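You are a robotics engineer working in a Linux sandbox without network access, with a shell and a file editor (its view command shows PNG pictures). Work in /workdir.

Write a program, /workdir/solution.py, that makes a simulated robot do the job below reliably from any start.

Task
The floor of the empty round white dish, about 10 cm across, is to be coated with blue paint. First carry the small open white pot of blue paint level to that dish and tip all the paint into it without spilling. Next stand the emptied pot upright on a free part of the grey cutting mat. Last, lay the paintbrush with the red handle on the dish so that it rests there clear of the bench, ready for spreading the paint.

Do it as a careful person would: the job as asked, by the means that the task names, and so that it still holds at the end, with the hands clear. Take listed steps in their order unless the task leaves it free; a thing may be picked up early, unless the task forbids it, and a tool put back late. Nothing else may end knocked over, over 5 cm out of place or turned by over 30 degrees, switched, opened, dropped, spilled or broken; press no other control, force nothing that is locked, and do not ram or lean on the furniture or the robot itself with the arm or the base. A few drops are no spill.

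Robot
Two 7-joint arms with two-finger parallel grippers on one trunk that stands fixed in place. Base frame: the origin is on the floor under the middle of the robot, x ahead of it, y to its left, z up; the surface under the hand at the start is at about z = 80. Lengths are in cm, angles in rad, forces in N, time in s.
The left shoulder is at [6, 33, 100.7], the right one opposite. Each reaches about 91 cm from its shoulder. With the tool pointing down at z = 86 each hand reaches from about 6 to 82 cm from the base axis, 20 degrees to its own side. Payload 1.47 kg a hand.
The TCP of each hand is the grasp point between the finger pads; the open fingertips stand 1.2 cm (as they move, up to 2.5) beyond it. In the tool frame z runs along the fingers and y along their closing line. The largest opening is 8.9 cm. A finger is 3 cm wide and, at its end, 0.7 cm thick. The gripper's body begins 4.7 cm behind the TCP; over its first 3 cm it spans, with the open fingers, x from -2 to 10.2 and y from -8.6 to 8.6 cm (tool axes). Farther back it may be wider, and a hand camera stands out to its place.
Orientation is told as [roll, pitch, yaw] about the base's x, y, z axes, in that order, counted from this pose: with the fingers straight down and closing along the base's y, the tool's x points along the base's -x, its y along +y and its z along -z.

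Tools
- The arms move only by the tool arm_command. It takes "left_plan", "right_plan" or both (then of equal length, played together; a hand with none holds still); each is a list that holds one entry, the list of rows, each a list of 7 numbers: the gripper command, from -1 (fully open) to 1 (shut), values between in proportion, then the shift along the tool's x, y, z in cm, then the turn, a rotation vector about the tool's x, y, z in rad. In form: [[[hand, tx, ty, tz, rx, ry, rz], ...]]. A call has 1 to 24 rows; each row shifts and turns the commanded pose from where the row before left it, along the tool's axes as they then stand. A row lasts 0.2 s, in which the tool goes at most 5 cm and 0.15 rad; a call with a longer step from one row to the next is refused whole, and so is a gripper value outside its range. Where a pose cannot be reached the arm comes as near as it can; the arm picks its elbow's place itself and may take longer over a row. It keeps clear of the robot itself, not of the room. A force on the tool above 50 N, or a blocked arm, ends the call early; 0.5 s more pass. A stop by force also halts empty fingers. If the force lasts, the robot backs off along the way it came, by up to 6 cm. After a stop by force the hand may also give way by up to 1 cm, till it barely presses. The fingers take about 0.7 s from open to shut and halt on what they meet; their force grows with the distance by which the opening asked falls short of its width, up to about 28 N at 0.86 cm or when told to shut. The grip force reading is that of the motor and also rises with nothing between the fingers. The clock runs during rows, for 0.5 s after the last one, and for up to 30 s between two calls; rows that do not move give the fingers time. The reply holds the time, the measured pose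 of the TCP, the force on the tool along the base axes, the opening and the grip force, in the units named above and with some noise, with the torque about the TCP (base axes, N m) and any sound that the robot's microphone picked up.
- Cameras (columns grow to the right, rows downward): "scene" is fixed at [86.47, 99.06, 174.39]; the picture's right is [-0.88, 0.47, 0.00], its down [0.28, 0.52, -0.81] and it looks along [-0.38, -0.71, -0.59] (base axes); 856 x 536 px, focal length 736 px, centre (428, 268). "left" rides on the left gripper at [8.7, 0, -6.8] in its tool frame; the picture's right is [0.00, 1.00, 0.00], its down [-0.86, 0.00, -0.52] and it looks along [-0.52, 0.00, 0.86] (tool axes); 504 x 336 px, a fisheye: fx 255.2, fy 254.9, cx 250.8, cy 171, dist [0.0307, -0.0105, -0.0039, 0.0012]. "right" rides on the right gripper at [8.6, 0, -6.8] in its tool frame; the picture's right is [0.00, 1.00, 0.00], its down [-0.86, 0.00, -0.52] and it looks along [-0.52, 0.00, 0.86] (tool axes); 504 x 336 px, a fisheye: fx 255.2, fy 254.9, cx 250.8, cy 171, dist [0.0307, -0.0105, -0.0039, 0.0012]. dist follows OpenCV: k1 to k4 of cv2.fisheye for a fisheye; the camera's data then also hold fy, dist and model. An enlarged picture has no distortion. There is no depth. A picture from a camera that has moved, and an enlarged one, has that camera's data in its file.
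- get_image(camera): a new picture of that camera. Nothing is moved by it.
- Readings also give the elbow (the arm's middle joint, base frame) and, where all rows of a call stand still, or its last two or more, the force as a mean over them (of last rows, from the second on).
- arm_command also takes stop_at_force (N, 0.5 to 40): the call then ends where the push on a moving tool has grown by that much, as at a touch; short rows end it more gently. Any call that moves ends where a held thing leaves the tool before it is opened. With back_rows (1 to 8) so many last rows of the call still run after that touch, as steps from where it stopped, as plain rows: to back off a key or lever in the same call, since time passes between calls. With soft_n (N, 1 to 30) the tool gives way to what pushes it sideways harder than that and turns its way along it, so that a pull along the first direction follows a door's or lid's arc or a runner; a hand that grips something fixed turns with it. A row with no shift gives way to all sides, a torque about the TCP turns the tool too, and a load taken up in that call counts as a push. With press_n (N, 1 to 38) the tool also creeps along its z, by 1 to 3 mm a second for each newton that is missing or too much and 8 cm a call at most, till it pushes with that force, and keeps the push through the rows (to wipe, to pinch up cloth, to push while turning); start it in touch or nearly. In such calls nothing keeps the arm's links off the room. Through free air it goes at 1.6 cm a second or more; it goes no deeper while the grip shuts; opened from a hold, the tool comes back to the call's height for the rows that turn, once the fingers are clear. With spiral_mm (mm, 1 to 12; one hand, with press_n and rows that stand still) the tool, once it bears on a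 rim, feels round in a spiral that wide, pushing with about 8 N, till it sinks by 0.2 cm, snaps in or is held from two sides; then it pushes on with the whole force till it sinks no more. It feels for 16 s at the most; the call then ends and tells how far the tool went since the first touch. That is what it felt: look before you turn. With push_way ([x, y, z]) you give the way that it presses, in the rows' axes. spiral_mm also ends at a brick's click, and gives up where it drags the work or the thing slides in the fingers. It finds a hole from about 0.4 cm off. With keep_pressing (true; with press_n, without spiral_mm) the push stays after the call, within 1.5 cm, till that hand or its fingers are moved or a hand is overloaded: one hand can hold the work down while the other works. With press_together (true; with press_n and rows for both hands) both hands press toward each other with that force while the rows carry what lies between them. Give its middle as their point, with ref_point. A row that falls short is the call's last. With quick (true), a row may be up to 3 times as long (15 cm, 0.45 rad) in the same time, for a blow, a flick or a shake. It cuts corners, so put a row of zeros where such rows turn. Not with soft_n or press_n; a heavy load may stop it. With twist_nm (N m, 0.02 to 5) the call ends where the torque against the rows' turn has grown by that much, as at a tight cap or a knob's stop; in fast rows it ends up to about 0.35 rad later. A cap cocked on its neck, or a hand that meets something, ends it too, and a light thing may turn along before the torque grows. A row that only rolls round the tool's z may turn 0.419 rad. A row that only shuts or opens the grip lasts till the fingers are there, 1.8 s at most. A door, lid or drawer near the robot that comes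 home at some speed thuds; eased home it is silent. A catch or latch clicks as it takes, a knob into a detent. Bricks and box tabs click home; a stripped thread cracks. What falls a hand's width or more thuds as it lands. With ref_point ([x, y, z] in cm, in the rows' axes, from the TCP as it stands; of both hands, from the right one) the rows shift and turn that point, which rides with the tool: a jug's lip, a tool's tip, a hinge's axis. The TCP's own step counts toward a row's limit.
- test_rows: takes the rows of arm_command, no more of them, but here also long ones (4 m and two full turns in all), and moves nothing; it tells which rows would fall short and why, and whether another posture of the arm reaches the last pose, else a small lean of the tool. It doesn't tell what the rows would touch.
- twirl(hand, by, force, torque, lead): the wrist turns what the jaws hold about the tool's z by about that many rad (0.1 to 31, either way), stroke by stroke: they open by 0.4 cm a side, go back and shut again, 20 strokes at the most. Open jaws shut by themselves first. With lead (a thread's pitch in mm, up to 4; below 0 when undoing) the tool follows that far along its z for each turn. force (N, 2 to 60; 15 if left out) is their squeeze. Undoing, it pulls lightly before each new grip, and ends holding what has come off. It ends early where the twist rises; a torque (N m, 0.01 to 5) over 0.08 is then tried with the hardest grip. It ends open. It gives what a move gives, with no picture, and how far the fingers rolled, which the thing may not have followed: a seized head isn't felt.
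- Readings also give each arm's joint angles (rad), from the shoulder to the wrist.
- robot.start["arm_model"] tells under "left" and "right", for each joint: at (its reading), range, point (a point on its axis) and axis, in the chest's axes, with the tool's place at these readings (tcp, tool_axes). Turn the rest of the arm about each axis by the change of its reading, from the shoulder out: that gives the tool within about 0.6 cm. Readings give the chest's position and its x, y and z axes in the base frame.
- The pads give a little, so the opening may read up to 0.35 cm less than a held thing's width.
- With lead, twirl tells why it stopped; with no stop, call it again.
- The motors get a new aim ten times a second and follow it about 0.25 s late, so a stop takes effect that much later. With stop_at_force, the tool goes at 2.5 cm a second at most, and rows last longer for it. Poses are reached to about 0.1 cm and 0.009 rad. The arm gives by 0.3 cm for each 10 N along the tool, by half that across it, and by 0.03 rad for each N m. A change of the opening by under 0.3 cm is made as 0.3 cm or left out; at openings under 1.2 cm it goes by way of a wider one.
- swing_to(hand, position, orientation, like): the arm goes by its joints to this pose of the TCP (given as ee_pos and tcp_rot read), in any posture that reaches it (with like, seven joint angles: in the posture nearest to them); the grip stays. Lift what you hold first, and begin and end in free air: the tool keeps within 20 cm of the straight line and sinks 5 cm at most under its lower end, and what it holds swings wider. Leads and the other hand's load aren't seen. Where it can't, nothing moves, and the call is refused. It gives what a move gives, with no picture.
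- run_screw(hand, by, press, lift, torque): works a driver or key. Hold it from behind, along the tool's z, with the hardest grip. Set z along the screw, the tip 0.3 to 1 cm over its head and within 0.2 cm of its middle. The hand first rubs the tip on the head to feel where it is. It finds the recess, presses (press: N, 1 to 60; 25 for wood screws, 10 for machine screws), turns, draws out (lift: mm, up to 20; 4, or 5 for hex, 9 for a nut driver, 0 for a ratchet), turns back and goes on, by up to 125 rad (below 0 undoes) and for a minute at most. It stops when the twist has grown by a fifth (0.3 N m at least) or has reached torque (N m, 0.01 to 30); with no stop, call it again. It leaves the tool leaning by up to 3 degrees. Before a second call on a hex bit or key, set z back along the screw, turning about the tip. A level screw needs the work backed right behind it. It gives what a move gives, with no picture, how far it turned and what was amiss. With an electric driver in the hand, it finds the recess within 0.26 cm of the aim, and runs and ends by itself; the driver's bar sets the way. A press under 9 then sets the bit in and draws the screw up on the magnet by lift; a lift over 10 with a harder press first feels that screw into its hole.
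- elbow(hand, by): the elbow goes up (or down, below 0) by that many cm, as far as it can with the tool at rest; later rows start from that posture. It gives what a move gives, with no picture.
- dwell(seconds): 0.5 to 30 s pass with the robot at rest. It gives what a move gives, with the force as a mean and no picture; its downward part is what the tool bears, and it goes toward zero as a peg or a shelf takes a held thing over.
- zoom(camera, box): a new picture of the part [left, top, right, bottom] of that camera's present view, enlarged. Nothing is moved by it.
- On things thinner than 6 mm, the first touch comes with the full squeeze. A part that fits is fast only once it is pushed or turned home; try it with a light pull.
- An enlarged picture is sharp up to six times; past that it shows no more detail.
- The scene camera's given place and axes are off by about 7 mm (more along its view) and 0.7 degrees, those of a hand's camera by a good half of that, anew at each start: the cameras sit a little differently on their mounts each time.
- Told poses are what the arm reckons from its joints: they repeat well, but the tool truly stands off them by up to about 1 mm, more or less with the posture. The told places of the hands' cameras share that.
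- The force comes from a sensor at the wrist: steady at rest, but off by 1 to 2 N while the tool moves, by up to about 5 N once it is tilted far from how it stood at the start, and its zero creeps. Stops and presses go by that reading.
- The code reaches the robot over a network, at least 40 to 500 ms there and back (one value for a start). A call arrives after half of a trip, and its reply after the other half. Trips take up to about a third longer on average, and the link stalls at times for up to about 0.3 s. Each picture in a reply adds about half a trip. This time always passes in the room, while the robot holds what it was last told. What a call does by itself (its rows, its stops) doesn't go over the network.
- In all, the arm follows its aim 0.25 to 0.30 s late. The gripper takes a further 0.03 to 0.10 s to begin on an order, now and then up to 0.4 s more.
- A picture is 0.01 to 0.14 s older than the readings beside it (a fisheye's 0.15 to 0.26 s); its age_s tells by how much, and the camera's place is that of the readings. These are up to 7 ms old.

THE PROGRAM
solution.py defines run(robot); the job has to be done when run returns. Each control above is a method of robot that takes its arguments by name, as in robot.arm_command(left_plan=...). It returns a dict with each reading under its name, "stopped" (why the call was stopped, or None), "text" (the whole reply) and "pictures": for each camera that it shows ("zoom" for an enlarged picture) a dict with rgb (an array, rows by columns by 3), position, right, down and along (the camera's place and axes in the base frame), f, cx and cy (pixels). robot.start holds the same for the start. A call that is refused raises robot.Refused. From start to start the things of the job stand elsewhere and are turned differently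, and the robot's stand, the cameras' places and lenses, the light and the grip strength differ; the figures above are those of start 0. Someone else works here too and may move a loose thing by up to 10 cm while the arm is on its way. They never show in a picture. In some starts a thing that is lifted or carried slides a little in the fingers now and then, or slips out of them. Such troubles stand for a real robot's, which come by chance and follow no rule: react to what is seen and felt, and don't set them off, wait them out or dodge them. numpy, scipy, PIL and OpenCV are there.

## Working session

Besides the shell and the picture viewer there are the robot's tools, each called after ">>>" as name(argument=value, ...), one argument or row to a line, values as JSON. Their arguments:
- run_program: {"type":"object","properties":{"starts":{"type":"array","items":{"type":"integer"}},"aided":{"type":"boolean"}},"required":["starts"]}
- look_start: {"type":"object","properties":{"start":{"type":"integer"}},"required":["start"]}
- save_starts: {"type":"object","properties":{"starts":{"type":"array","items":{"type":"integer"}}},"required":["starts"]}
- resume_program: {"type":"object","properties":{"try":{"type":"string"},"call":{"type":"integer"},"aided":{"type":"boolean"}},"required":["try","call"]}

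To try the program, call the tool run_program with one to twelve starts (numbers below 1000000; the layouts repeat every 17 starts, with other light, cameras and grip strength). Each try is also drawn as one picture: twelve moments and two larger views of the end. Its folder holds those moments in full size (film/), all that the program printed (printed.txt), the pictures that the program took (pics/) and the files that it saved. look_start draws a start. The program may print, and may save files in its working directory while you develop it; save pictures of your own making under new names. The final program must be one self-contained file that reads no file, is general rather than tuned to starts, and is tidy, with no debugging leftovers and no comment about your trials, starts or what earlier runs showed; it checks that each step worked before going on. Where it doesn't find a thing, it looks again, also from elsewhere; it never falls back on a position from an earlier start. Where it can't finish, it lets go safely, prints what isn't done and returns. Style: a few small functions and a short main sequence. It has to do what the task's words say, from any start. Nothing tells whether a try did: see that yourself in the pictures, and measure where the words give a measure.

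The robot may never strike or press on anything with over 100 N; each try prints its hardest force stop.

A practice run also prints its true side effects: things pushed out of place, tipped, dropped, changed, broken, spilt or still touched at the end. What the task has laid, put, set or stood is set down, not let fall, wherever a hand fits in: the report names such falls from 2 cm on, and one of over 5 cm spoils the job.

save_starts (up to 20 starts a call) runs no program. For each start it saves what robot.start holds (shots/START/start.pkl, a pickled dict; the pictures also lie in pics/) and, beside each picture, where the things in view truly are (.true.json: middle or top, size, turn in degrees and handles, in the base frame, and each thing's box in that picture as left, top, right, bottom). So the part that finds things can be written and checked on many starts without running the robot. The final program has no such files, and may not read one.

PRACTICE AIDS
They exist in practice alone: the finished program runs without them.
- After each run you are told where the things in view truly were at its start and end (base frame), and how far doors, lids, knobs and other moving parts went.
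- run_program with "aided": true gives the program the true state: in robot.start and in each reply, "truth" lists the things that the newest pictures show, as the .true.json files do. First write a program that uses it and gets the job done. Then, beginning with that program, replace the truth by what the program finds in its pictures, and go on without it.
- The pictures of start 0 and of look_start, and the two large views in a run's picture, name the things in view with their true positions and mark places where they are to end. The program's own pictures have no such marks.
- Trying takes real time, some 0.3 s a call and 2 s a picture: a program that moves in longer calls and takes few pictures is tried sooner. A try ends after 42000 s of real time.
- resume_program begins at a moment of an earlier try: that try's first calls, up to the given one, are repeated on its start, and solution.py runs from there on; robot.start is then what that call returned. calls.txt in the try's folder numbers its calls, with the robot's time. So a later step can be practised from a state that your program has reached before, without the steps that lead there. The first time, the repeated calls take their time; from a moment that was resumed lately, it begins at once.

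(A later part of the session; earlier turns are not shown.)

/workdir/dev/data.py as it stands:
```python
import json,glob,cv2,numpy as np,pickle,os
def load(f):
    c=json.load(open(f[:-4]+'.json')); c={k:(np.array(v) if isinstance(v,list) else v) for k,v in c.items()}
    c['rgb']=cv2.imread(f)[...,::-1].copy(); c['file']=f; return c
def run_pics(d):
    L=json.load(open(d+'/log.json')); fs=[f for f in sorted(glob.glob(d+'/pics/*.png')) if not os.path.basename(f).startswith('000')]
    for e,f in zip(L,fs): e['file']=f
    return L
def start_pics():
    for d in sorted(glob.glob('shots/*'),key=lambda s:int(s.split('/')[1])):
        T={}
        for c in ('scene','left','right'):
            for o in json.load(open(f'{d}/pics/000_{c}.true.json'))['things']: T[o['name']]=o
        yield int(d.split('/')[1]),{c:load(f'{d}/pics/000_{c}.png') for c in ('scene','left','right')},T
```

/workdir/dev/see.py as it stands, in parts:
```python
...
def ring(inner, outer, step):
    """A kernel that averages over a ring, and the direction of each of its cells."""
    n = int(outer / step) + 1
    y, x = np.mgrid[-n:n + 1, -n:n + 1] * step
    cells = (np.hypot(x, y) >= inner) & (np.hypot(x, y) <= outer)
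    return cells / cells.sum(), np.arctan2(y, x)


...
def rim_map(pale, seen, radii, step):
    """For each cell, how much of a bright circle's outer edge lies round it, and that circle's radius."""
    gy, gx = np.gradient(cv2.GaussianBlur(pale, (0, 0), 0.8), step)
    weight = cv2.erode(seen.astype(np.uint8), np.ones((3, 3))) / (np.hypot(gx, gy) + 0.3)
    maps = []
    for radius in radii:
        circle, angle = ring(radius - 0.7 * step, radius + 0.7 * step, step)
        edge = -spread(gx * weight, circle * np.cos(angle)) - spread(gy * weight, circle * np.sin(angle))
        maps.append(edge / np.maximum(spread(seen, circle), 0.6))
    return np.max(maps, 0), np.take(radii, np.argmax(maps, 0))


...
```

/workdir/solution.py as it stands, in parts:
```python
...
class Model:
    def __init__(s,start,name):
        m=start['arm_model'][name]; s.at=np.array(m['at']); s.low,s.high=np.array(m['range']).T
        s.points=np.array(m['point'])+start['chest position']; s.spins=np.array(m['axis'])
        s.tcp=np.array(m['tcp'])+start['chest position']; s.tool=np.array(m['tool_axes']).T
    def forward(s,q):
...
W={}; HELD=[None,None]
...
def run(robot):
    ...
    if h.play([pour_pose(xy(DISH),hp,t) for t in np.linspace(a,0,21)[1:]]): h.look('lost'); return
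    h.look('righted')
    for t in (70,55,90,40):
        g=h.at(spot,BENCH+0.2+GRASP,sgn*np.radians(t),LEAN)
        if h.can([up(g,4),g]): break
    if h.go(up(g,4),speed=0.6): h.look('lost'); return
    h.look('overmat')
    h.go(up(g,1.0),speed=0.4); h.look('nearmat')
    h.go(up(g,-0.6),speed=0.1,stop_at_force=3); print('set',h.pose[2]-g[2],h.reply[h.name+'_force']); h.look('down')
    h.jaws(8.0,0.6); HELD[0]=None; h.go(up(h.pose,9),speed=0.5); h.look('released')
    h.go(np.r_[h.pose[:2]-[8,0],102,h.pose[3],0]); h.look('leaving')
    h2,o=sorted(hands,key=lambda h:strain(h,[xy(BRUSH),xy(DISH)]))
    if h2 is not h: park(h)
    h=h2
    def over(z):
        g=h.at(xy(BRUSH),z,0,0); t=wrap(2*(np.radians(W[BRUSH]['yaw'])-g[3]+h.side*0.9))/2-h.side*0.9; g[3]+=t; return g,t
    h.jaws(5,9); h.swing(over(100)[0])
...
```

View /workdir/view/a.png

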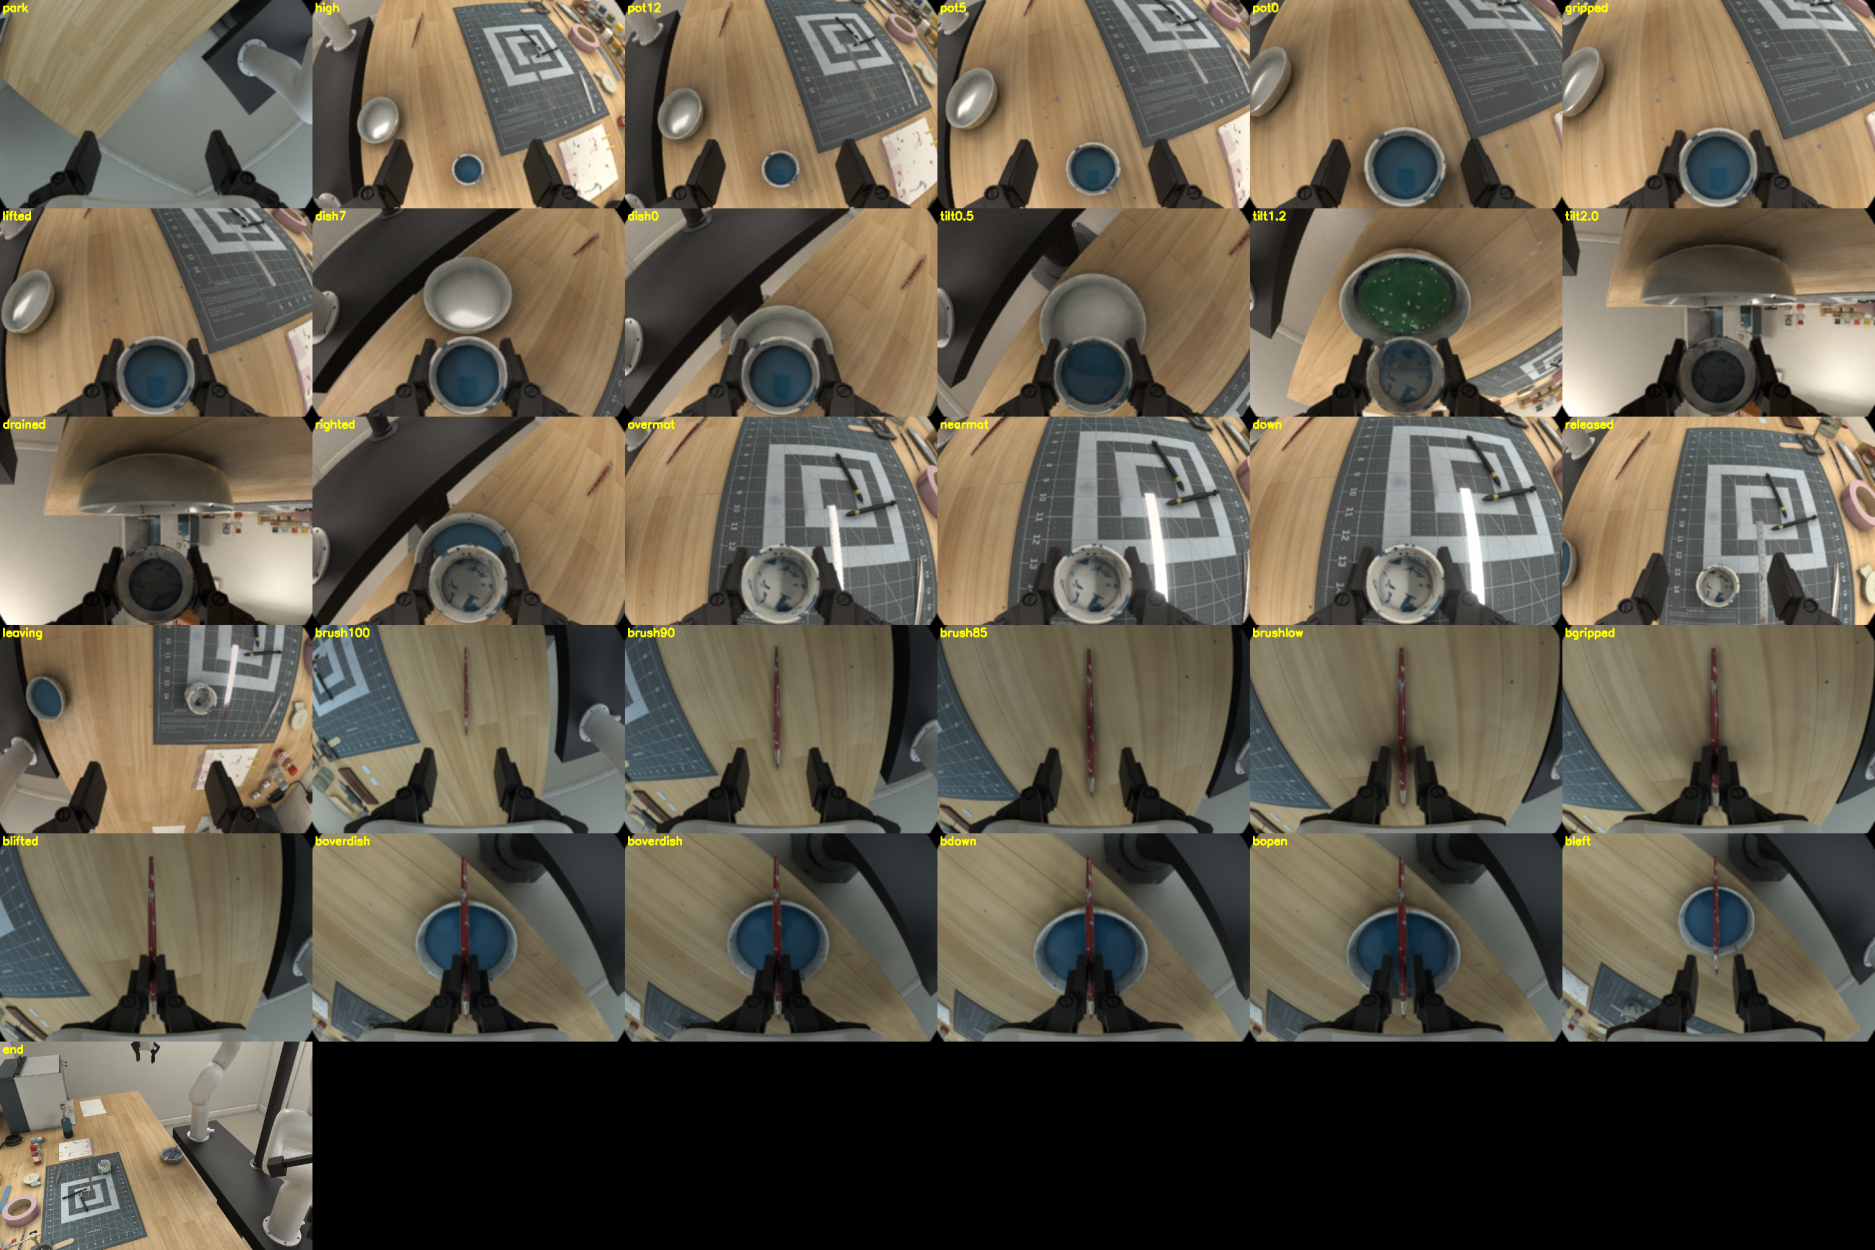

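```bash
cd /workdir && python3 - <<'E'
import sys,pickle; sys.path.insert(0,'dev')
from data import *
np.set_printoptions(precision=1,suppress=True,linewidth=200)
st=pickle.load(open('shots/0/start.pkl','rb'))
print([k for k in st]); m=st['arm_model']['left']; print(np.array(m['range']).T, np.array(m['point'])+st['chest position'])
c=load('shots/0/pics/000_scene.png')
def hit(u,v,z=80):
    d=c['along']+c['right']*(u-c['cx'])/c['f']+c['down']*(v-c['cy'])/c['f']; return c['position']+d*(z-c['position'][2])/d[2]
for n,p in dict(booth1=(172,222),booth2=(88,240),airbrush=(187,245),help=(228,470),ship=(258,490),benchcorner=(318,120)).items(): print(n,hit(*p))
E
sed -n 1,12p runs/006_start2/calls.txt; cat runs/006_start{0,1,3,5,7,8,9}/printed.txt | cut -c1-220 | grep -v np.float
```

```text
['stopped', 'text', 'clock', 'left_ee_pos', 'left_tcp_rot', 'left_force', 'left_ft_torque', 'left_grip_width', 'left_finger_force', 'left_joint angles', 'left_elbow', 'right_ee_pos', 'right_tcp_rot', 'right_force', 'right_ft_torque', 'right_grip_width', 'right_finger_force', 'right_joint angles', 'right_elbow', 'chest position', 'chest axes', 'pictures', 'arm_model']
[[-3.1 -2.  -3.1 -0.1 -3.1 -1.7 -3.1]
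 [ 3.1  2.1  3.1  3.2  3.1  3.1  3.1]] [[  6.   33.  100.7]
 [  6.   33.  100.7]
 [ -1.5  40.8 127.9]
 [  2.5  38.  129.8]
 [ 30.7  17.6 134.8]
 [ 30.7  17.6 134.8]
 [ 36.8  13.1 125.1]]
booth1 [ 70.8 -60.9  80. ]
booth2 [ 89.6 -62.1  80. ]
airbrush [ 69.9 -49.4  80. ]
help [79.  17.5 80. ]
ship [76.  23.4 80. ]
benchcorner [ 19.3 -98.4  80. ]
1 1.5 s arm_command
2 4.2 s swing_to
3 4.4 s get_image
4 6.8 s swing_to
5 7.0 s test_rows
6 7.2 s get_image
7 8.6 s arm_command
8 8.8 s get_image
9 10.6 s arm_command
10 10.8 s get_image
11 12.2 s arm_command
12 12.4 s get_image
  held gripped 20.2 [-0.6 -0.   0.5] tilt 0 lean 55 w 4.9
SHORT [ 0.59 -1.11  0.01 -0.03  0.01] clock: 32.2
left_ee_pos: [30.01, 54.99, 112.01]
left_tcp_rot: [0.002, -0.002, 2.314]
left_force: [-0
  held dish7 32.2 [-1.1 -0.   0.4] tilt 3 lean 55 w 4.82
  held tilt0.5 39.8 [-1.3  0.   0.4] tilt 23 lean 27 w 4.82
  held righted 60.3 [-1.4  0.  -0.7] tilt 16 lean 55 w 4.82
set 0.5499999999999972 [-0.3, 0.2, 0.5]
MOVED released blue paint pot [56.1, -15.9, 82.8] [56.6, -16.3, 82.2] -79.0 -75.0 hand [ 56.97 -16.95  92.57]
touch 82.53 [-0.7, 0.3, 1.6]
  held bgripped 100.4 [ 0.  -0.1  2.8] tilt 45 lean 0 w 0.0
STOP 101.4 stopped in row 2 (left hand): the held thing left the tool; the commanded pose is now the measured one [-0.1, 0.3, -0.5] [30.19 30.55 83.18 -1.02  0.  ] 0.0
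  held gripped 21.5 [-0.6  0.   0.5] tilt 0 lean 55 w 4.85
  held tilt2.0 54.3 [-0.3  0.  -0. ] tilt 122 lean -60 w 4.85
  held righted 64.4 [-0.6  0.1 -0.4] tilt 5 lean 55 w 4.85
STOP 69.2 stopped in row 14 (left hand): the held thing left the tool; the commanded pose is now the measured one [-0.1, -0.2, 0.2] [66.84 12.08 86.93 -1.55  0.96] 3.99
  held lost 69.2 [-4.7  1.1  1.5] tilt 0 lean 55 w 3.99
  test right 12 right hand would fall short: row 6 (row 6: the arm would meet the other arm; short by 0.5 cm and 0.157 rad; another posture of the arm reaches the last pose)
  held gripped 19.1 [-0.6 -0.   0.5] tilt 0 lean 55 w 4.96
SHORT [ 0.37 -0.27 -1.6   0.    0.16] clock: 45.3
left_ee_pos: [29.98, 55.0, 112.01]
left_tcp_rot: [0.0, -0.003, 2.313]
left_force: [0.0, 
SHORT [-1.68  1.08 -0.07  0.   -1.84] clock: 50.7
left_ee_pos: [29.98, 55.0, 112.01]
left_tcp_rot: [0.0, -0.003, 2.313]
left_force: [-0.1,
set -0.010000000000005116 [0.3, -0.1, 0.8]
Traceback (most recent call last):
  File "solution.py", line 157, in run
    if h2 is not h: park(h)
                    ~~~~^^^
  File "solution.py", line 108, in park
    h.swing(h.at([30,55*h.side],112,-h.side*1.57,0))
    ~~~~~~~^^^^^^^^^^^^^^^^^^^^^^^^^^^^^^^^^^^^^^^^^
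  File "solution.py", line 57, in swing
    s.read(s.robot.swing_to(hand=s.name,position=pose[:3].tolist(),orientation=[0,float(pose[4]),float(wrap(pose[3]+np.pi))],like=q.tolist()))
           ~~~~~~~~~~~~~~~~^^^^^^^^^^^^^^^^^^^^^^^^^^^^^^^^^^^^^^^^^^^^^^^^^^^^^^^^^^^^^^^^^^^^^^^^^^^^^^^^^^^^^^^^^^^^^^^^^^^^^^^^^^^^^^^^^^
Refused: it found no way there; nothing moved
  held gripped 24.6 [-0.7 -0.   0.5] tilt 0 lean 55 w 4.87
  held tilt2.0 56.8 [-0.5 -0.1 -0.1] tilt 117 lean -60 w 4.85
set -0.23000000000000398 [0.0, 0.5, -1.1]
touch 82.52 [0.2, -0.2, 0.2]
  held bgripped 110.5 [-0.   0.1  2.6] tilt 2 lean 0 w 0.65
STOP 116.6 stopped in row 12 (left hand): the held thing left the tool; the commanded pose is now the measured one [-0.2, 0.6, -0.2] [33.98 21.13 87.29 -0.88 -0.  ] 0.0
  held lost 116.6 [-1.7 -2.   4.5] tilt 45 lean 0 w 0.0
  held gripped 20.4 [-0.6  0.   0.5] tilt 0 lean 55 w 4.96
set 0.010000000000005116 [0.7, -1.4, 1.4]
touch 82.54 [-0.2, 0.1, 0.2]
  held bgripped 89.7 [-0.1  0.   2.8] tilt 45 lean 0 w 0.0
STOP 91.1 stopped in row 4 (left hand): the held thing left the tool; the commanded pose is now the measured one [0.1, 0.3, -0.4] [45.74 14.58 85.13 -2.23 -0.  ] 0.0
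  held lost 91.1 [-0.  -0.   4.8] tilt 45 lean 0 w 0.0
  test left 12 left hand would fall short: row 6, 7 (row 6: the arm would meet the other arm; short by 1.2 cm and 0.349 rad; another posture of the arm reaches the last pose)
  held gripped 23.7 [-0.6  0.   0.5] tilt 0 lean 55 w 4.91
SHORT [ 0.78  0.37 -1.69 -0.    0.34] clock: 51.4
left_ee_pos: [28.46, -8.75, 85.74]
left_tcp_rot: [0.0, -0.702, 0.477]
left_force: [0.2, 
Traceback (most recent call last):
  File "solution.py", line 145, in run
    if h.play([pour_pose(xy(DISH),hp,t) for t in np.linspace(a,0,21)[1:]]): h.look('lost'); return
       ~~~~~~^^^^^^^^^^^^^^^^^^^^^^^^^^^^^^^^^^^^^^^^^^^^^^^^^^^^^^^^^^^^^
  File "solution.py", line 75, in play
    s.read(s.robot.arm_command(**{s.name+'_plan':[s.rows(path[i:i+24])]},**kw))
           ~~~~~~~~~~~~~~~~~~~^^^^^^^^^^^^^^^^^^^^^^^^^^^^^^^^^^^^^^^^^^^^^^^^
Refused: row 1 steps farther than a row can; nothing moved
  held gripped 15.4 [-0.6  0.   0.5] tilt 0 lean 55 w 4.87
set 0.01999999999999602 [0.4, -1.1, 0.5]
touch 82.53 [0.1, -0.3, 0.4]
  held bgripped 77.8 [-0.  -0.   2.5] tilt 1 lean 0 w 0.66
STOP 85.8 stopped in row 3 (left hand): the held thing left the tool; the commanded pose is now the measured one [0.3, -0.1, 0.2] [42.94 -6.71 87.31 -2.35  0.  ] 0.0
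  held lost 85.8 [-0.1 -0.7  4.5] tilt 90 lean 0 w 0.0
```

```bash
cd /workdir && cat > dev/main.py <<'E'
"""Tip the pot of blue paint into the dish, stand the pot on the mat, lay the brush across the dish.

Lengths are in cm and angles in rad. A pose is [x, y, z, heading, lean] of the TCP: the hand's camera
stands out towards the heading, and lean swings the fingers from straight down towards it.
"""
import itertools

import cv2
import numpy as np
from scipy.spatial.transform import Rotation

BENCH, MAT = 80.0, 80.2
POT_R, POT_H = 2.5, 4.0
DISH_R, DISH_H = 4.95, 2.5
BRUSH_R, BRUSH_LENGTH, HANDLE = 0.35, 17.4, 12.9
WORK_AREA, MAT_AREA = (15, -62, 70, 62), (42, -35, 80, 35)

OPEN, FINGERTIP = 8.9, 2.5
CAMERA_CORNER = (10.4, 0, -7)
GRIPPER_OUTLINE = np.array([(0, 6, 0), (0, -6, 0), (-5.6, 0, -8), (-5.6, 0, -12)])
SHOULDERS = {1: np.array([6.0, 33.0]), -1: np.array([6.0, -33.0])}

SIDE_LEAN, SIDE_GRASP, TOP_GRASP = np.radians(55), 2.8, 4.9
POUR_TURNS, STAND_TURNS = np.radians([90, 65, 115]), np.radians([45, 60, 30])
FULL_TILT, CARRY, TRIES = 2.0, 3.8, 6


class Mishap(Exception):
    """A step did not go as it should."""


def ramp(value, low, high):
    return np.clip((value - low) / (high - low), 0, 1)


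def wrap(angle):
    return (angle + np.pi) % (2 * np.pi) - np.pi


def ahead(heading):
    return np.array([np.cos(heading), np.sin(heading)])


def bearing(vector):
    return np.arctan2(vector[1], vector[0])


def gap(a, b):
    return np.linalg.norm(np.subtract(a[:2], b[:2]))


def up(pose, height):
    return pose + [0, 0, height, 0, 0]


def axes(pose):
    return Rotation.from_euler("yz", [pose[4], pose[3] + np.pi]).as_matrix() * [-1, 1, -1]


# Seeing. Each finder searches an area (x0, y0, x1, y1) and returns (score, place); a score over 0 is a find.

class View:
    """A picture whose colours are log ratios to the wood of the bench, with the black gripper masked."""

    def __init__(self, robot, camera):
        self.camera = robot.get_image(camera=camera)["pictures"][camera]
        self.eye = np.array(self.camera["position"])
        logs = np.log(self.camera["rgb"].astype(np.float32) + 4)
        lit = logs[::4, ::4][logs[::4, ::4, 1] > min(np.log(45), np.median(logs))]
        warmth = lit[:, 0] - lit[:, 2]
        low, high = np.percentile(warmth, [78, 94])
        red, green, blue = (logs - np.median(lit[(warmth >= low) & (warmth <= high)], 0)).transpose(2, 0, 1)
        black = (blue < -0.55) & (np.abs(blue - red - 0.45) < 0.3)
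        black = cv2.morphologyEx(black.astype(np.uint8), cv2.MORPH_OPEN, np.ones((11, 11)))
        seen = 1 - cv2.dilate(black, np.ones((5, 5)))
        self.tones = np.dstack([blue - red, red - green, blue, seen]).astype(np.float32)

    def sample(self, points):
        """Coolness, redness, paleness and visibility at a grid of points in the base frame."""
        c = self.camera
        x, y, z = np.moveaxis((points - self.eye) @ np.array([c["right"], c["down"], c["along"]]).T, -1, 0)
        scale = 1 / np.maximum(z, 1e-3)
        if "dist" in c:
            off = np.hypot(x, y) + 1e-9
            angle = np.minimum(np.arctan2(off, z), 1.5)
            scale = angle * np.polyval([*c["dist"][::-1], 1], angle ** 2) / off
        u, v = c["cx"] - 0.5 + c["f"] * x * scale, c["cy"] - 0.5 + c.get("fy", c["f"]) * y * scale
        tones = cv2.remap(self.tones, np.float32(u), np.float32(v), cv2.INTER_LINEAR)
        return tones[..., 0].copy(), tones[..., 1].copy(), tones[..., 2].copy(), tones[..., 3] > 0.99


def around(place, half):
    return place[0] - half, place[1] - half, place[0] + half, place[1] + half


def grid(area, z, step):
    x, y = np.meshgrid(np.arange(area[0], area[2], step), np.arange(area[1], area[3], step))
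    return np.dstack([x, y, np.full_like(x, z)])


def ring(inner, outer, step):
    """A kernel that averages over a ring, and the direction of each of its cells."""
    n = int(outer / step) + 1
    y, x = np.mgrid[-n:n + 1, -n:n + 1] * step
    cells = (np.hypot(x, y) >= inner) & (np.hypot(x, y) <= outer)
    return cells / cells.sum(), np.arctan2(y, x)


def spread(image, kernel):
    return cv2.filter2D(np.float32(image), -1, kernel, borderType=cv2.BORDER_CONSTANT)


def rim_map(pale, seen, radii, step):
    """For each cell, how much of a bright circle's outer edge lies round it, and that circle's radius."""
    gy, gx = np.gradient(cv2.GaussianBlur(pale, (0, 0), 0.8), step)
    weight = cv2.erode(np.uint8(seen), np.ones((3, 3))) / (np.hypot(gx, gy) + 0.3)
    maps = []
    for radius in radii:
        circle, angle = ring(radius - 0.7 * step, radius + 0.7 * step, step)
        edge = -spread(gx * weight, circle * np.cos(angle)) - spread(gy * weight, circle * np.sin(angle))
        maps.append(edge / np.maximum(spread(seen, circle), 0.6))
    return np.max(maps, 0), np.take(radii, np.argmax(maps, 0))


def find_vessel(view, area, step, radius, z, painted):
    """The best match of a round white vessel whose rim lies at height z."""
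    points = grid(np.add(area, np.multiply([-1, -1, 1, 1], radius + 3)), z, step)
    cool, _, pale, seen = view.sample(points)
    rim, _ = rim_map(pale, seen, np.multiply([0.96, 1, 1.04], radius), step)
    paint = seen * ramp(cool, 0.65, 0.9)
    vessel = np.maximum(seen * ramp(cool, 0.15, 0.3) * ramp(pale, -0.05, 0.2), paint)
    inside, outside = ring(0, radius, step)[0], ring(radius + 1.2, radius + 2.6, step)[0]
    body = spread(vessel, inside) / np.maximum(spread(seen, inside), 0.6) - spread(vessel, outside)
    score = 0.7 * rim + 0.3 * body
    if painted:
        filled = spread(paint, inside)
        score = (0.4 * (rim + body) + np.minimum(filled, 0.2) - 2 * spread(paint, outside)) * ramp(filled, 0, 0.05)
    inner = (slice(int((radius + 3) / step), -int((radius + 3) / step)),) * 2
    return score[inner].max() - 0.45, points[inner].reshape(-1, 3)[score[inner].argmax(), :2]


def find_dish(view, area, step):
    return find_vessel(view, area, step, DISH_R, BENCH + DISH_H, False)


def find_full_pot(view, area, step):
    return find_vessel(view, area, step, POT_R, BENCH + POT_H, True)


def find_empty_pot(view, area, step):
    return find_vessel(view, area, step, POT_R, MAT + POT_H, False)


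def find_brush(view, area, step, z=BENCH + BRUSH_R):
    """Middle and direction of the brush, from its red handle, which tapers towards the tail."""
    points = grid(np.add(area, [-9, -9, 9, 9]), z, step)
    cool, red, _, seen = view.sample(points)
    crimson = cv2.GaussianBlur(seen * (1.5 * red + 0.5 * cool), (0, 0), 0.1 / step)
    joined = cv2.morphologyEx(np.uint8(crimson > 0.12), cv2.MORPH_CLOSE, np.uint8(ring(0, 0.9, step)[0] > 0))
    _, labels, stats, _ = cv2.connectedComponentsWithStats(joined)
    found = [(0, None)]
    for label in np.flatnonzero(stats[1:, cv2.CC_STAT_AREA] * step ** 2 > 2) + 1:
        blob, weight = points[labels == label, :2], np.maximum(crimson[labels == label], 1e-3)
        centre = np.average(blob, 0, weight)
        along, across = np.linalg.svd((blob - centre) * np.sqrt(weight)[:, None], full_matrices=False)[2]
        reach = (blob - centre) @ along
        if reach.max() > -reach.min():
            along, reach = -along, -reach
        if np.std(blob @ across) < 0.45:
            middle = centre + along * (reach.max() - HANDLE + BRUSH_LENGTH / 2)
            found.append((4 - abs(np.ptp(reach) - HANDLE), np.r_[middle, bearing(along)]))
    return max(found, key=lambda find: find[0])


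def find_spot(view, area, step):
    """The middle of a bare patch of the grey mat that has room for the pot, near the mat's front edge."""
    points = grid(area, MAT, 0.2)
    *tones, seen = view.sample(points)
    cool, red, pale = (cv2.medianBlur(tone, 5) for tone in tones)
    grey = seen & (np.abs(cool - 0.6) < 0.16) & (np.abs(red + 0.24) < 0.1) & (np.abs(pale + 0.1) < 0.4)
    if not grey.any():
        return 0, None
    shade = cv2.medianBlur(np.uint8(np.where(grey, pale, np.median(pale[grey])) * 100 + 128), 41) / 100 - 1.28
    grey = cv2.medianBlur(np.uint8(grey & (np.abs(pale - shade - 0.03) < 0.22)), 5)
    room = 0.2 * cv2.distanceTransform(np.pad(grey, 1), cv2.DIST_L2, 5)[1:-1, 1:-1]
    merit = np.minimum(room, 4.5) - 0.05 * points[..., 0] - 0.01 * points[..., 1]
    return min(room.flat[merit.argmax()], 4.5) - 3.5, points.reshape(-1, 3)[merit.argmax(), :2]


def holds_paint(view, place, z):
    """Whether the patch of a vessel that is seen round this place is blue."""
    cool, _, _, seen = view.sample(grid(around(place, 1.2), z, 0.1))
    return np.mean(cool[seen] > 0.68) > 0.5


def held_rim(hand, view):
    """The middle of the level pot's rim in the hand: how far ahead of, left of and above the TCP."""
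    flat, level = grid(around((0, 0), 5.2), 0, 0.06), Rotation.from_euler("z", hand.pose[3]).as_matrix()
    points = up(hand.pose, POT_H - SIDE_GRASP)[:3] + flat @ level.T
    _, _, pale, seen = view.sample(points)
    score, radius = rim_map(pale, seen, np.arange(2.2, 2.85, 0.05), 0.06)
    score[np.linalg.norm(flat, axis=2) > 2] = 0
    if score.max() < 0.5:
        raise Mishap("the pot does not sit well in the fingers")
    best = np.unravel_index(score.argmax(), score.shape)
    return (view.eye + (points[best] - view.eye) * POT_R / radius[best] - hand.pose[:3]) @ level


# Moving

class Arm:
    """The arm's kinematics, to rate how comfortably it can follow a way of poses."""

    def __init__(self, start, name, side):
        model, self.side = start["arm_model"][name], side
        self.zero, (self.low, self.high) = np.array(model["at"]), np.array(model["range"]).T
        self.pivots, self.spins = np.add(model["point"], start["chest position"]), np.array(model["axis"])
        self.tcp, self.tool = np.add(model["tcp"], start["chest position"]), np.array(model["tool_axes"]).T

    def forward(self, joints):
        turn, shift, pivots, spins = np.eye(3), np.zeros(3), [], []
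        bends = Rotation.from_rotvec(self.spins * (joints - self.zero)[:, None]).as_matrix()
        for pivot, spin, bend in zip(self.pivots, self.spins, bends):
            pivots.append(turn @ pivot + shift)
            spins.append(turn @ spin)
            turn, shift = turn @ bend, shift + turn @ (pivot - bend @ pivot)
        return turn @ self.tcp + shift, turn @ self.tool, np.array(pivots), np.array(spins)

    def solve(self, joints, pose, rounds=12):
        """The nearest joints for a pose, and their margin to limits, singularities, robot and bench."""
        for _ in range(rounds):
            tcp, tool, pivots, spins = self.forward(joints)
            error = np.r_[(pose[:3] - tcp) / 30, Rotation.from_matrix(axes(pose) @ tool.T).as_rotvec()]
            jacobian = np.vstack([np.cross(spins, tcp - pivots).T / 30, spins.T])
            if np.abs(error).max() < 5e-3:
                posts = np.array([(0, 0), SHOULDERS[self.side], SHOULDERS[-self.side]])
                room = np.linalg.norm(pivots[4:, None, :2] - posts, axis=2) - [13, 11, 18]
                return joints, min(*(joints - self.low), *(self.high - joints), room.min() / 15,
                                   3 * np.linalg.svd(jacobian)[1][-1] - 0.2, (pivots[4, 2] - BENCH - 8) / 10)
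            change = jacobian.T @ np.linalg.solve(jacobian @ jacobian.T + 1e-3 * np.eye(6), error)
            joints = joints + change * min(1, 0.4 / np.abs(change).max())
        return joints, -1

    def follow(self, joints, way):
        """The joints at the end of a way, and the least margin along it."""
        least = np.inf
        for a, b in zip(way, way[1:]):
            for pose in np.linspace(a, b, int(np.abs((b - a) / [5, 5, 5, 0.2, 0.2]).max()) + 2)[1:]:
                joints, margin = self.solve(joints, pose)
                least = min(least, margin)
        return joints, least

    def posture(self, pose):
        """Elbow-up joints for a pose."""
        out, down = bearing(pose[:2] - SHOULDERS[self.side]), np.r_[pose[:4], 0]
        guess = np.array([-self.side * out, 0, 0, 2, 0, 1.3, self.side * (pose[3] - out)])
        return self.follow(self.solve(guess, down, 40)[0], [down, pose])[0]


class Hand:
    """One hand. While it holds a thing, taken is the pose in which it took it."""

    def __init__(self, robot, name):
        self.robot, self.name, self.side = robot, name, 1 if name == "left" else -1
        self.arm = Arm(robot.start, name, self.side)
        self.opening, self.taken, self.parked = OPEN, None, False
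        self.pose = self.at(robot.start[name + "_ee_pos"], 0, self.side * robot.start[name + "_joint angles"][6])
        self.read(robot.start)

    def read(self, reply):
        self.tool = Rotation.from_euler("xyz", reply[self.name + "_tcp_rot"]).as_matrix() * [-1, 1, -1]
        heading = self.pose[3] + wrap(np.arctan2(self.tool[0, 1], -self.tool[1, 1]) - self.pose[3])
        lean = np.arctan2(self.tool[:2, 2] @ ahead(heading), -self.tool[2, 2])
        self.pose = np.r_[reply[self.name + "_ee_pos"], heading, lean]
        self.joints, self.width = np.array(reply[self.name + "_joint angles"]), reply[self.name + "_grip_width"]

    def view(self):
        return View(self.robot, self.name)

    def at(self, place, z, turn, lean=0.0):
        """The pose at a place whose heading is turned by so much from the line out of the shoulder."""
        return np.r_[place[:2], z, bearing(place[:2] - SHOULDERS[self.side]) + turn, lean]

    def plan(self, path, openings):
        """The rows that lead through a path of poses, as a call's argument."""
        tcp, tool, rows = self.pose[:3], self.tool, []
        for pose, opening in zip(path, np.broadcast_to(openings, len(path))):
            turn = Rotation.from_matrix(tool.T @ axes(pose)).as_rotvec()
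            rows.append(np.r_[np.clip(1 - 2 * opening / OPEN, -1, 1), (pose[:3] - tcp) @ tool, turn].tolist())
            tcp, tool = pose[:3], axes(pose)
        return {self.name + "_plan": [rows]}

    def can(self, way):
        return "would fall short" not in self.robot.test_rows(**self.plan(way, self.opening))["text"]

    def choose(self, ways):
        """The most comfortable of the ways that the arm can follow from where it is."""
        for way in sorted(ways, key=lambda way: -self.arm.follow(self.joints, [self.pose, *way])[1]):
            if self.can(way):
                return way
        raise Mishap("the arm cannot get there")

    def play(self, path, **guard):
        """Follow a path of poses, one for each row; True if a guard stopped it at a touch."""
        self.parked = False
        for first in range(0, len(path), 24):
            part = path[first:first + 24]
            reply = self.robot.arm_command(**self.plan(part, self.opening), **guard)
            self.read(reply)
            if self.taken is not None and self.width < self.opening + 0.25:
                self.taken = None
                raise Mishap("the thing slipped out of the fingers")
            if reply["stopped"] and guard:
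                return True
            if reply["stopped"] or np.abs((self.pose - part[-1]) / [1, 1, 1, 0.1, 0.1]).max() > 0.6:
                raise Mishap(reply["stopped"] or "the arm fell short")
        return False

    def go(self, goal, speed=1.0, **guard):
        """Go straight to a pose, starting and ending softly."""
        change = goal - self.pose
        rows = 3 + int(max(np.linalg.norm(change[:3]) / 2.8, np.linalg.norm(change[3:]) / 0.087) / speed)
        shares = (1 - np.cos(np.linspace(0, np.pi, rows + 1)[1:])) / 2
        return self.play(self.pose + np.outer(shares, change), **guard)

    def rise(self, z):
        if self.pose[2] < z:
            self.go(up(self.pose, z - self.pose[2]), 0.5)

    def swing(self, goal):
        """Bring the empty hand to a pose high over the bench, with the arm in its elbow-up posture."""
        self.rise(BENCH + 18)
        for _ in range(3):
            try:
                reply = self.robot.swing_to(hand=self.name, position=goal[:3].tolist(),
                                            orientation=[0.0, float(goal[4]), float(wrap(goal[3] + np.pi))],
                                            like=self.arm.posture(goal).tolist())
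            except self.robot.Refused:
                self.go((self.pose + goal) / 2)
            else:
                self.pose = goal
                self.read(reply)
                break
        self.go(goal)

    def overlook(self, y):
        """Take the empty hand to where its camera looks over the bench from this side."""
        place = np.array([30.0, y * self.side])
        self.swing(self.at(place, BENCH + 32, wrap(bearing(place - [60, 0]) - bearing(place - SHOULDERS[self.side]))))

    def park(self):
        if not self.parked:
            self.overlook(55)
            self.parked = True

    def jaws(self, opening, step=9.0):
        """Change the opening, by at most step a row."""
        openings = np.r_[np.linspace(self.width, opening, int(abs(opening - self.width) / step) + 2)[1:], opening]
        self.opening = opening
        self.read(self.robot.arm_command(**self.plan([self.pose] * len(openings), openings)))

    def take(self, opening, low, high):
        """Shut the fingers gently on a thing that is between low and high wide, and lift it."""
        self.jaws(opening, 0.4)
        if not low < self.width < high:
            raise Mishap("the fingers did not close on the thing")
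        self.taken = self.pose
        self.go(up(self.pose, CARRY), 0.25)

    def put(self, goal):
        """Lower the held thing till it rests, at about this pose, let go and rise clear of it."""
        if not self.go(up(goal, -1.2), 0.15, stop_at_force=2.5):
            raise Mishap("nothing was felt under the thing")
        self.taken = None
        self.jaws(self.width + 3, 0.5)
        self.rise(self.pose[2] + 9)

    def back_off(self):
        """Put back what the hand holds, open it and raise it clear of the bench."""
        if self.taken is not None:
            self.go(np.r_[self.pose[:2], self.taken[2] + CARRY + 1, self.pose[3], self.taken[4]], 0.3)
            self.go(up(self.taken, CARRY), 0.4)
            self.put(self.taken)
        self.jaws(max(self.opening, min(self.width + 3, OPEN)), 0.5)
        self.rise(BENCH + 14)


# The job

class Job:
    """The robot's hands, and the places where things were last seen."""

    def __init__(self, robot):
        self.robot, self.hands, self.places = robot, [Hand(robot, "left"), Hand(robot, "right")], {}

    def views(self):
        """Sets of pictures: first without moving, then from other places."""
        yield [hand.view() for hand in self.hands]
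        yield [View(self.robot, "scene")]
        for hand in self.hands:
            if hand.taken is None:
                hand.park()
        for hand in self.hands:
            for y in (55, 25, 0) if hand.taken is None else ():
                hand.overlook(y)
                yield [hand.view()]
            if hand.taken is None:
                hand.park()

    def survey(self, *finders):
        """Search the whole bench for some things and return their places."""
        best = {find: (0, None) for find in finders}
        for views in self.views():
            for find, view in itertools.product([find for find in finders if best[find][0] <= 0], views):
                sight = find(view, MAT_AREA if find is find_spot else WORK_AREA, 0.2)
                best[find] = max(best[find], sight, key=lambda sight: sight[0])
            if all(score > 0 for score, _ in best.values()):
                self.places.update({find: place for find, (_, place) in best.items()})
                return [place for _, place in best.values()]
        raise Mishap("not found: " + ", ".join(find.__name__[5:] for find in finders if best[find][0] <= 0))

    def spot(self, find, view):
        """Look for a thing where it was last seen, or else anywhere."""
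        score, place = find(view, around(self.places[find], 12), 0.1)
        self.places[find] = place if score > 0 else self.survey(find)[0]
        return self.places[find]

    def holder(self):
        return next((hand for hand in self.hands if hand.taken is not None), None)

    def send(self, options):
        """Of some (hand, way) pairs, take the most comfortable one and bring that hand to its way's start."""
        def comfort(option):
            hand, way = option
            return hand.arm.follow(hand.arm.posture(way[0]), way)[1]

        for hand, way in sorted(options, key=comfort, reverse=True)[:5]:
            self.hands[1 - self.hands.index(hand)].park()
            hand.swing(way[0])
            if hand.can(way[1:]):
                return hand, way
        raise Mishap("no hand can get there")


def home_in(hand, find, goal, heights):
    """Come down on a thing in stages, aiming anew at each; returns the last aim."""
    goal = goal.copy()
    for height in heights:
        if hand.go(up(goal, height), 0.6, **({"stop_at_force": 6} if height < 4 else {})):
            raise Mishap("the fingers met something")
        score, place = find(hand.view(), around(goal, 8), 0.1)
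        if score <= 0 or gap(place, goal) > 1.5 + height / 4:
            raise Mishap("the thing is not where it was seen")
        goal[:2] = place[:2]
        if len(place) > 2:
            goal[3] += wrap(2 * (place[2] - goal[3])) / 2
        hand.go(up(goal, height), 0.6)
    return goal


def pour_pose(dish, heading, tilt, slide=(0, 0, 0)):
    """The pose that holds the pot's lip low over the middle of the dish, and the camera off the bench."""
    lip = Rotation.from_euler("yz", [tilt, heading]).apply(np.add([POT_R, 0, POT_H - SIDE_GRASP], slide))
    clearance = np.interp(tilt, [0, 0.5], [CARRY - DISH_H, 0.6])
    height = BENCH + DISH_H + clearance + POT_H * max(np.cos(tilt), 0)
    pose = np.r_[np.r_[dish + 0.3 * ahead(heading), height] - lip, heading, SIDE_LEAN - tilt]
    pose[2] = max(pose[2], BENCH + 2 - axes(pose)[2] @ CAMERA_CORNER)
    return pose


def pour_ways(hand, dish, sense):
    headings = [hand.at(dish, 0, sense * turn)[3] for turn in POUR_TURNS]
    return [[pour_pose(dish, heading, tilt) for tilt in np.linspace(0, FULL_TILT, 5)] for heading in headings]


def sense_of(hand, pose):
    return np.sign(pose[3] - hand.at(pose, 0, 0)[3])


def take_full_pot(job):
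    """Grip the pot from the side, in a way from which the hand can go on to tip it over the dish."""
    pot, dish, _ = job.survey(find_full_pot, find_dish, find_spot)
    options = []
    for hand, sense, turn in itertools.product(job.hands, (1, -1), POUR_TURNS):
        grasp = hand.at(pot, BENCH + SIDE_GRASP, sense * turn, SIDE_LEAN)
        if min(gap(grasp[:3] + corner, dish) for corner in GRIPPER_OUTLINE @ axes(grasp).T) > DISH_R + 3:
            options += [(hand, [up(grasp, 16), grasp, *pour]) for pour in pour_ways(hand, dish, sense)]
    hand, way = job.send(options)
    hand.jaws(OPEN)
    home_in(hand, find_full_pot, way[1], (16, 5, 0))
    hand.jaws(2 * POT_R + 1, 1)
    hand.take(2 * POT_R - 1, 2 * POT_R - 0.5, 2 * POT_R + 0.4)
    return hand


def pour_paint(job):
    hand = take_full_pot(job)
    seated, slide = held_rim(hand, hand.view()), np.zeros(3)
    dish = job.places[find_dish]
    for _ in range(TRIES):
        heading = hand.choose(pour_ways(hand, dish, sense_of(hand, hand.pose)))[0][3]
        hand.go(pour_pose(dish, heading, 0, slide), 0.45)
        view = hand.view()
        slide, aimed, dish = held_rim(hand, view) - seated, dish, job.spot(find_dish, view)
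        if gap(aimed, dish) < 1.5:
            break
    else:
        raise Mishap("the dish does not stay in place")
    hand.go(pour_pose(dish, heading, 0, slide), 0.3)
    hand.play([pour_pose(dish, heading, tilt, slide) for tilt in np.linspace(0, FULL_TILT, 73)[1:]])
    job.robot.dwell(seconds=3)
    hand.play([up(pour_pose(dish, heading, tilt, slide), np.sin(tilt / FULL_TILT * np.pi))
               for tilt in np.linspace(FULL_TILT, 0, 25)[1:]])
    if holds_paint(hand.view(), hand.pose, hand.pose[2] + POT_H - SIDE_GRASP):
        raise Mishap("paint is left in the pot")


def take_empty_pot(job):
    """Grip the emptied pot from above, wherever it stands."""
    pot, spot = job.survey(find_empty_pot, find_spot)
    hand, way = job.send([(hand, [hand.at(pot, BENCH + 20, turn), hand.at(pot, MAT + TOP_GRASP, turn),
                                  hand.at(spot, MAT + TOP_GRASP, turn)])
                          for hand in job.hands for turn in (-1.5, 0, 1.5)])
    hand.jaws(OPEN)
    hand.go(home_in(hand, find_empty_pot, way[1], (14, 4)), 0.3, stop_at_force=4)
    hand.take(2 * POT_R - 1, 2 * POT_R - 0.5, 2 * POT_R + 0.4)
    return hand


def stand_pot(job):
    hand = job.holder() or take_empty_pot(job)
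    z, lean = hand.taken[2] + MAT - BENCH, hand.taken[4]
    goal, = hand.choose([[hand.at(job.places[find_spot], z + CARRY, sense_of(hand, hand.pose) * turn, lean)]
                         for turn in STAND_TURNS])
    hand.go(goal - np.r_[10 * ahead(goal[3]), 0, 0, 0], 0.6)
    goal[:2] = job.spot(find_spot, hand.view())
    hand.go(goal, 0.6)
    hand.put(up(goal, -CARRY))
    view = hand.view()
    score, pot = find_empty_pot(view, around(goal, 2.5), 0.1)
    if score <= 0:
        raise Mishap("the pot does not stand where it was put")


def take_brush(job):
    """Pinch the brush at its middle, with the fingertips right down at what it lies on."""
    brush, dish = job.survey(find_brush, find_dish)
    options = []
    for hand, flip in itertools.product(job.hands, (0, np.pi)):
        turn = wrap(brush[2] + flip - hand.at(brush, 0, 0)[3])
        options.append((hand, [hand.at(brush, BENCH + 20, turn), hand.at(brush, BENCH + FINGERTIP, turn),
                               hand.at(dish, BENCH + FINGERTIP + DISH_H, turn)]))
    hand, way = job.send(options)
    hand.jaws(3.5)
    goal = home_in(hand, find_brush, way[1], (17, 8, 4))
    hand.go(up(goal, -1), 0.15, stop_at_force=2.5)
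    hand.take(0, 0.3, 1.2)
    return hand


def lay_brush(job):
    hand = take_brush(job)
    turn = hand.pose[3] - hand.at(hand.pose, 0, 0)[3]
    for _ in range(TRIES):
        hand.go(hand.at(job.places[find_dish], BENCH + FINGERTIP + CARRY, turn), 0.6)
        dish = job.spot(find_dish, hand.view())
        if gap(dish, hand.pose) < 0.6:
            break
    hand.put(np.r_[hand.pose[:2], BENCH + FINGERTIP + DISH_H, hand.pose[3:]])
    view = hand.view()
    score, brush = find_brush(view, around(dish, 6), 0.1, BENCH + DISH_H + BRUSH_R)
    if score <= 0 or gap(brush, job.spot(find_dish, view)) > 2.5:
        raise Mishap("the brush does not lie across the dish")


def succeeds(job, step):
    """Do a step; after a mishap, back off and begin it anew from what is then seen."""
    for _ in range(TRIES):
        try:
            step(job)
            return True
        except (Mishap, job.robot.Refused) as mishap:
            print(f"{step.__name__}: {mishap}")
        for hand in job.hands:
            try:
                hand.back_off()
            except (Mishap, job.robot.Refused) as mishap:
                print(f"backing off: {mishap}")
    return False


def run(robot):
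    job = Job(robot)
    steps = [pour_paint, stand_pot, lay_brush]
    while steps and succeeds(job, steps[0]):
        steps.pop(0)
    for hand in job.hands:
        hand.park()
    print("Not done: " + ", ".join(step.__name__ for step in steps) if steps else "Done.")
E
cat > dev/wrap.py <<'E'

# ---- development logging (not part of the final program) ----
import json as _json, inspect as _inspect
_NAMES=['blue paint pot','white dish','red paintbrush']
_main=run
class _Spy:
    def __init__(s,robot):
        s._r=robot; s.log=[]; s.W={}; s.last=robot.start; s.rel=None; s.note(robot.start,'start',None)
    def note(s,r,tag,cam):
        T={o['name']:o for o in r.get('truth',[]) if o['name'] in _NAMES+['cutting mat']}
        for k,o in T.items():
            if k=='cutting mat': s.W[k]=o; continue
            c=np.array(o['centre']); near=[h for h in ('left','right') if np.linalg.norm(c-r[h+'_ee_pos'])<4.5]
            if near and r[near[0]+'_grip_width']<(5.3 if 'pot' in k else 1 if 'brush' in k else 0):
                R=Rotation.from_euler('xyz',r[near[0]+'_tcp_rot']).as_matrix()*[-1,1,-1]; rel=(c-r[near[0]+'_ee_pos'])@R
                if s.rel is None or s.rel[0]!=k or np.abs(rel-s.rel[1]).max()>0.3: s.rel=(k,rel); print(f"  held {k[-3:]} {r['clock']} {tag}",rel.round(1),o['tilt'])
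            elif k in s.W and np.linalg.norm(c-s.W[k]['centre'])>0.5 and s.W[k]['centre'][2]<83: print(f"  MOVED {k} {r['clock']} {tag}",s.W[k]['centre'],o['centre'],o['tilt'])
            s.W[k]=o
        if cam:
            s.log.append(dict(tag=tag,cam=cam,clock=r['clock'],truth=T,all=dict(s.W),hands={h:[list(r[h+'_ee_pos']),list(r[h+'_tcp_rot']),r[h+'_grip_width']] for h in ('left','right')})); _json.dump(s.log,open('log.json','w'))
    def __getattr__(s,n):
        f=getattr(s._r,n)
        if n in ('start','Refused'): return f
        def call(**kw):
            tag='/'.join(x.function for x in _inspect.stack(0)[1:6][::-1] if x.function not in ('view','__init__','views','<listcomp>','succeeds','run','play','go'))
            try: r=f(**kw)
            except s._r.Refused as e: print('  refused',n,tag,e); raise
            if n=='get_image': s.note(r,tag,kw['camera'])
            elif n=='test_rows':
                if 'every row' not in r['text']: print('  test',tag,r['text'][:130])
            elif r['stopped'] and 'as was asked' not in r['stopped']: print('  stop',r['clock'],tag,r['stopped'][:70])
            return r
        return call
def run(robot):
    _main(_Spy(robot))
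E
cat > dev/build.sh <<'E'
#!/bin/sh
cd /workdir
if [ "$1" = final ]; then cp dev/main.py solution.py; else cat dev/main.py dev/wrap.py > solution.py; fi
python3 -c "import ast;ast.parse(open('solution.py').read())" && wc -l solution.py
E
chmod +x dev/build.sh; dev/build.sh
```

```text
634 solution.py
```

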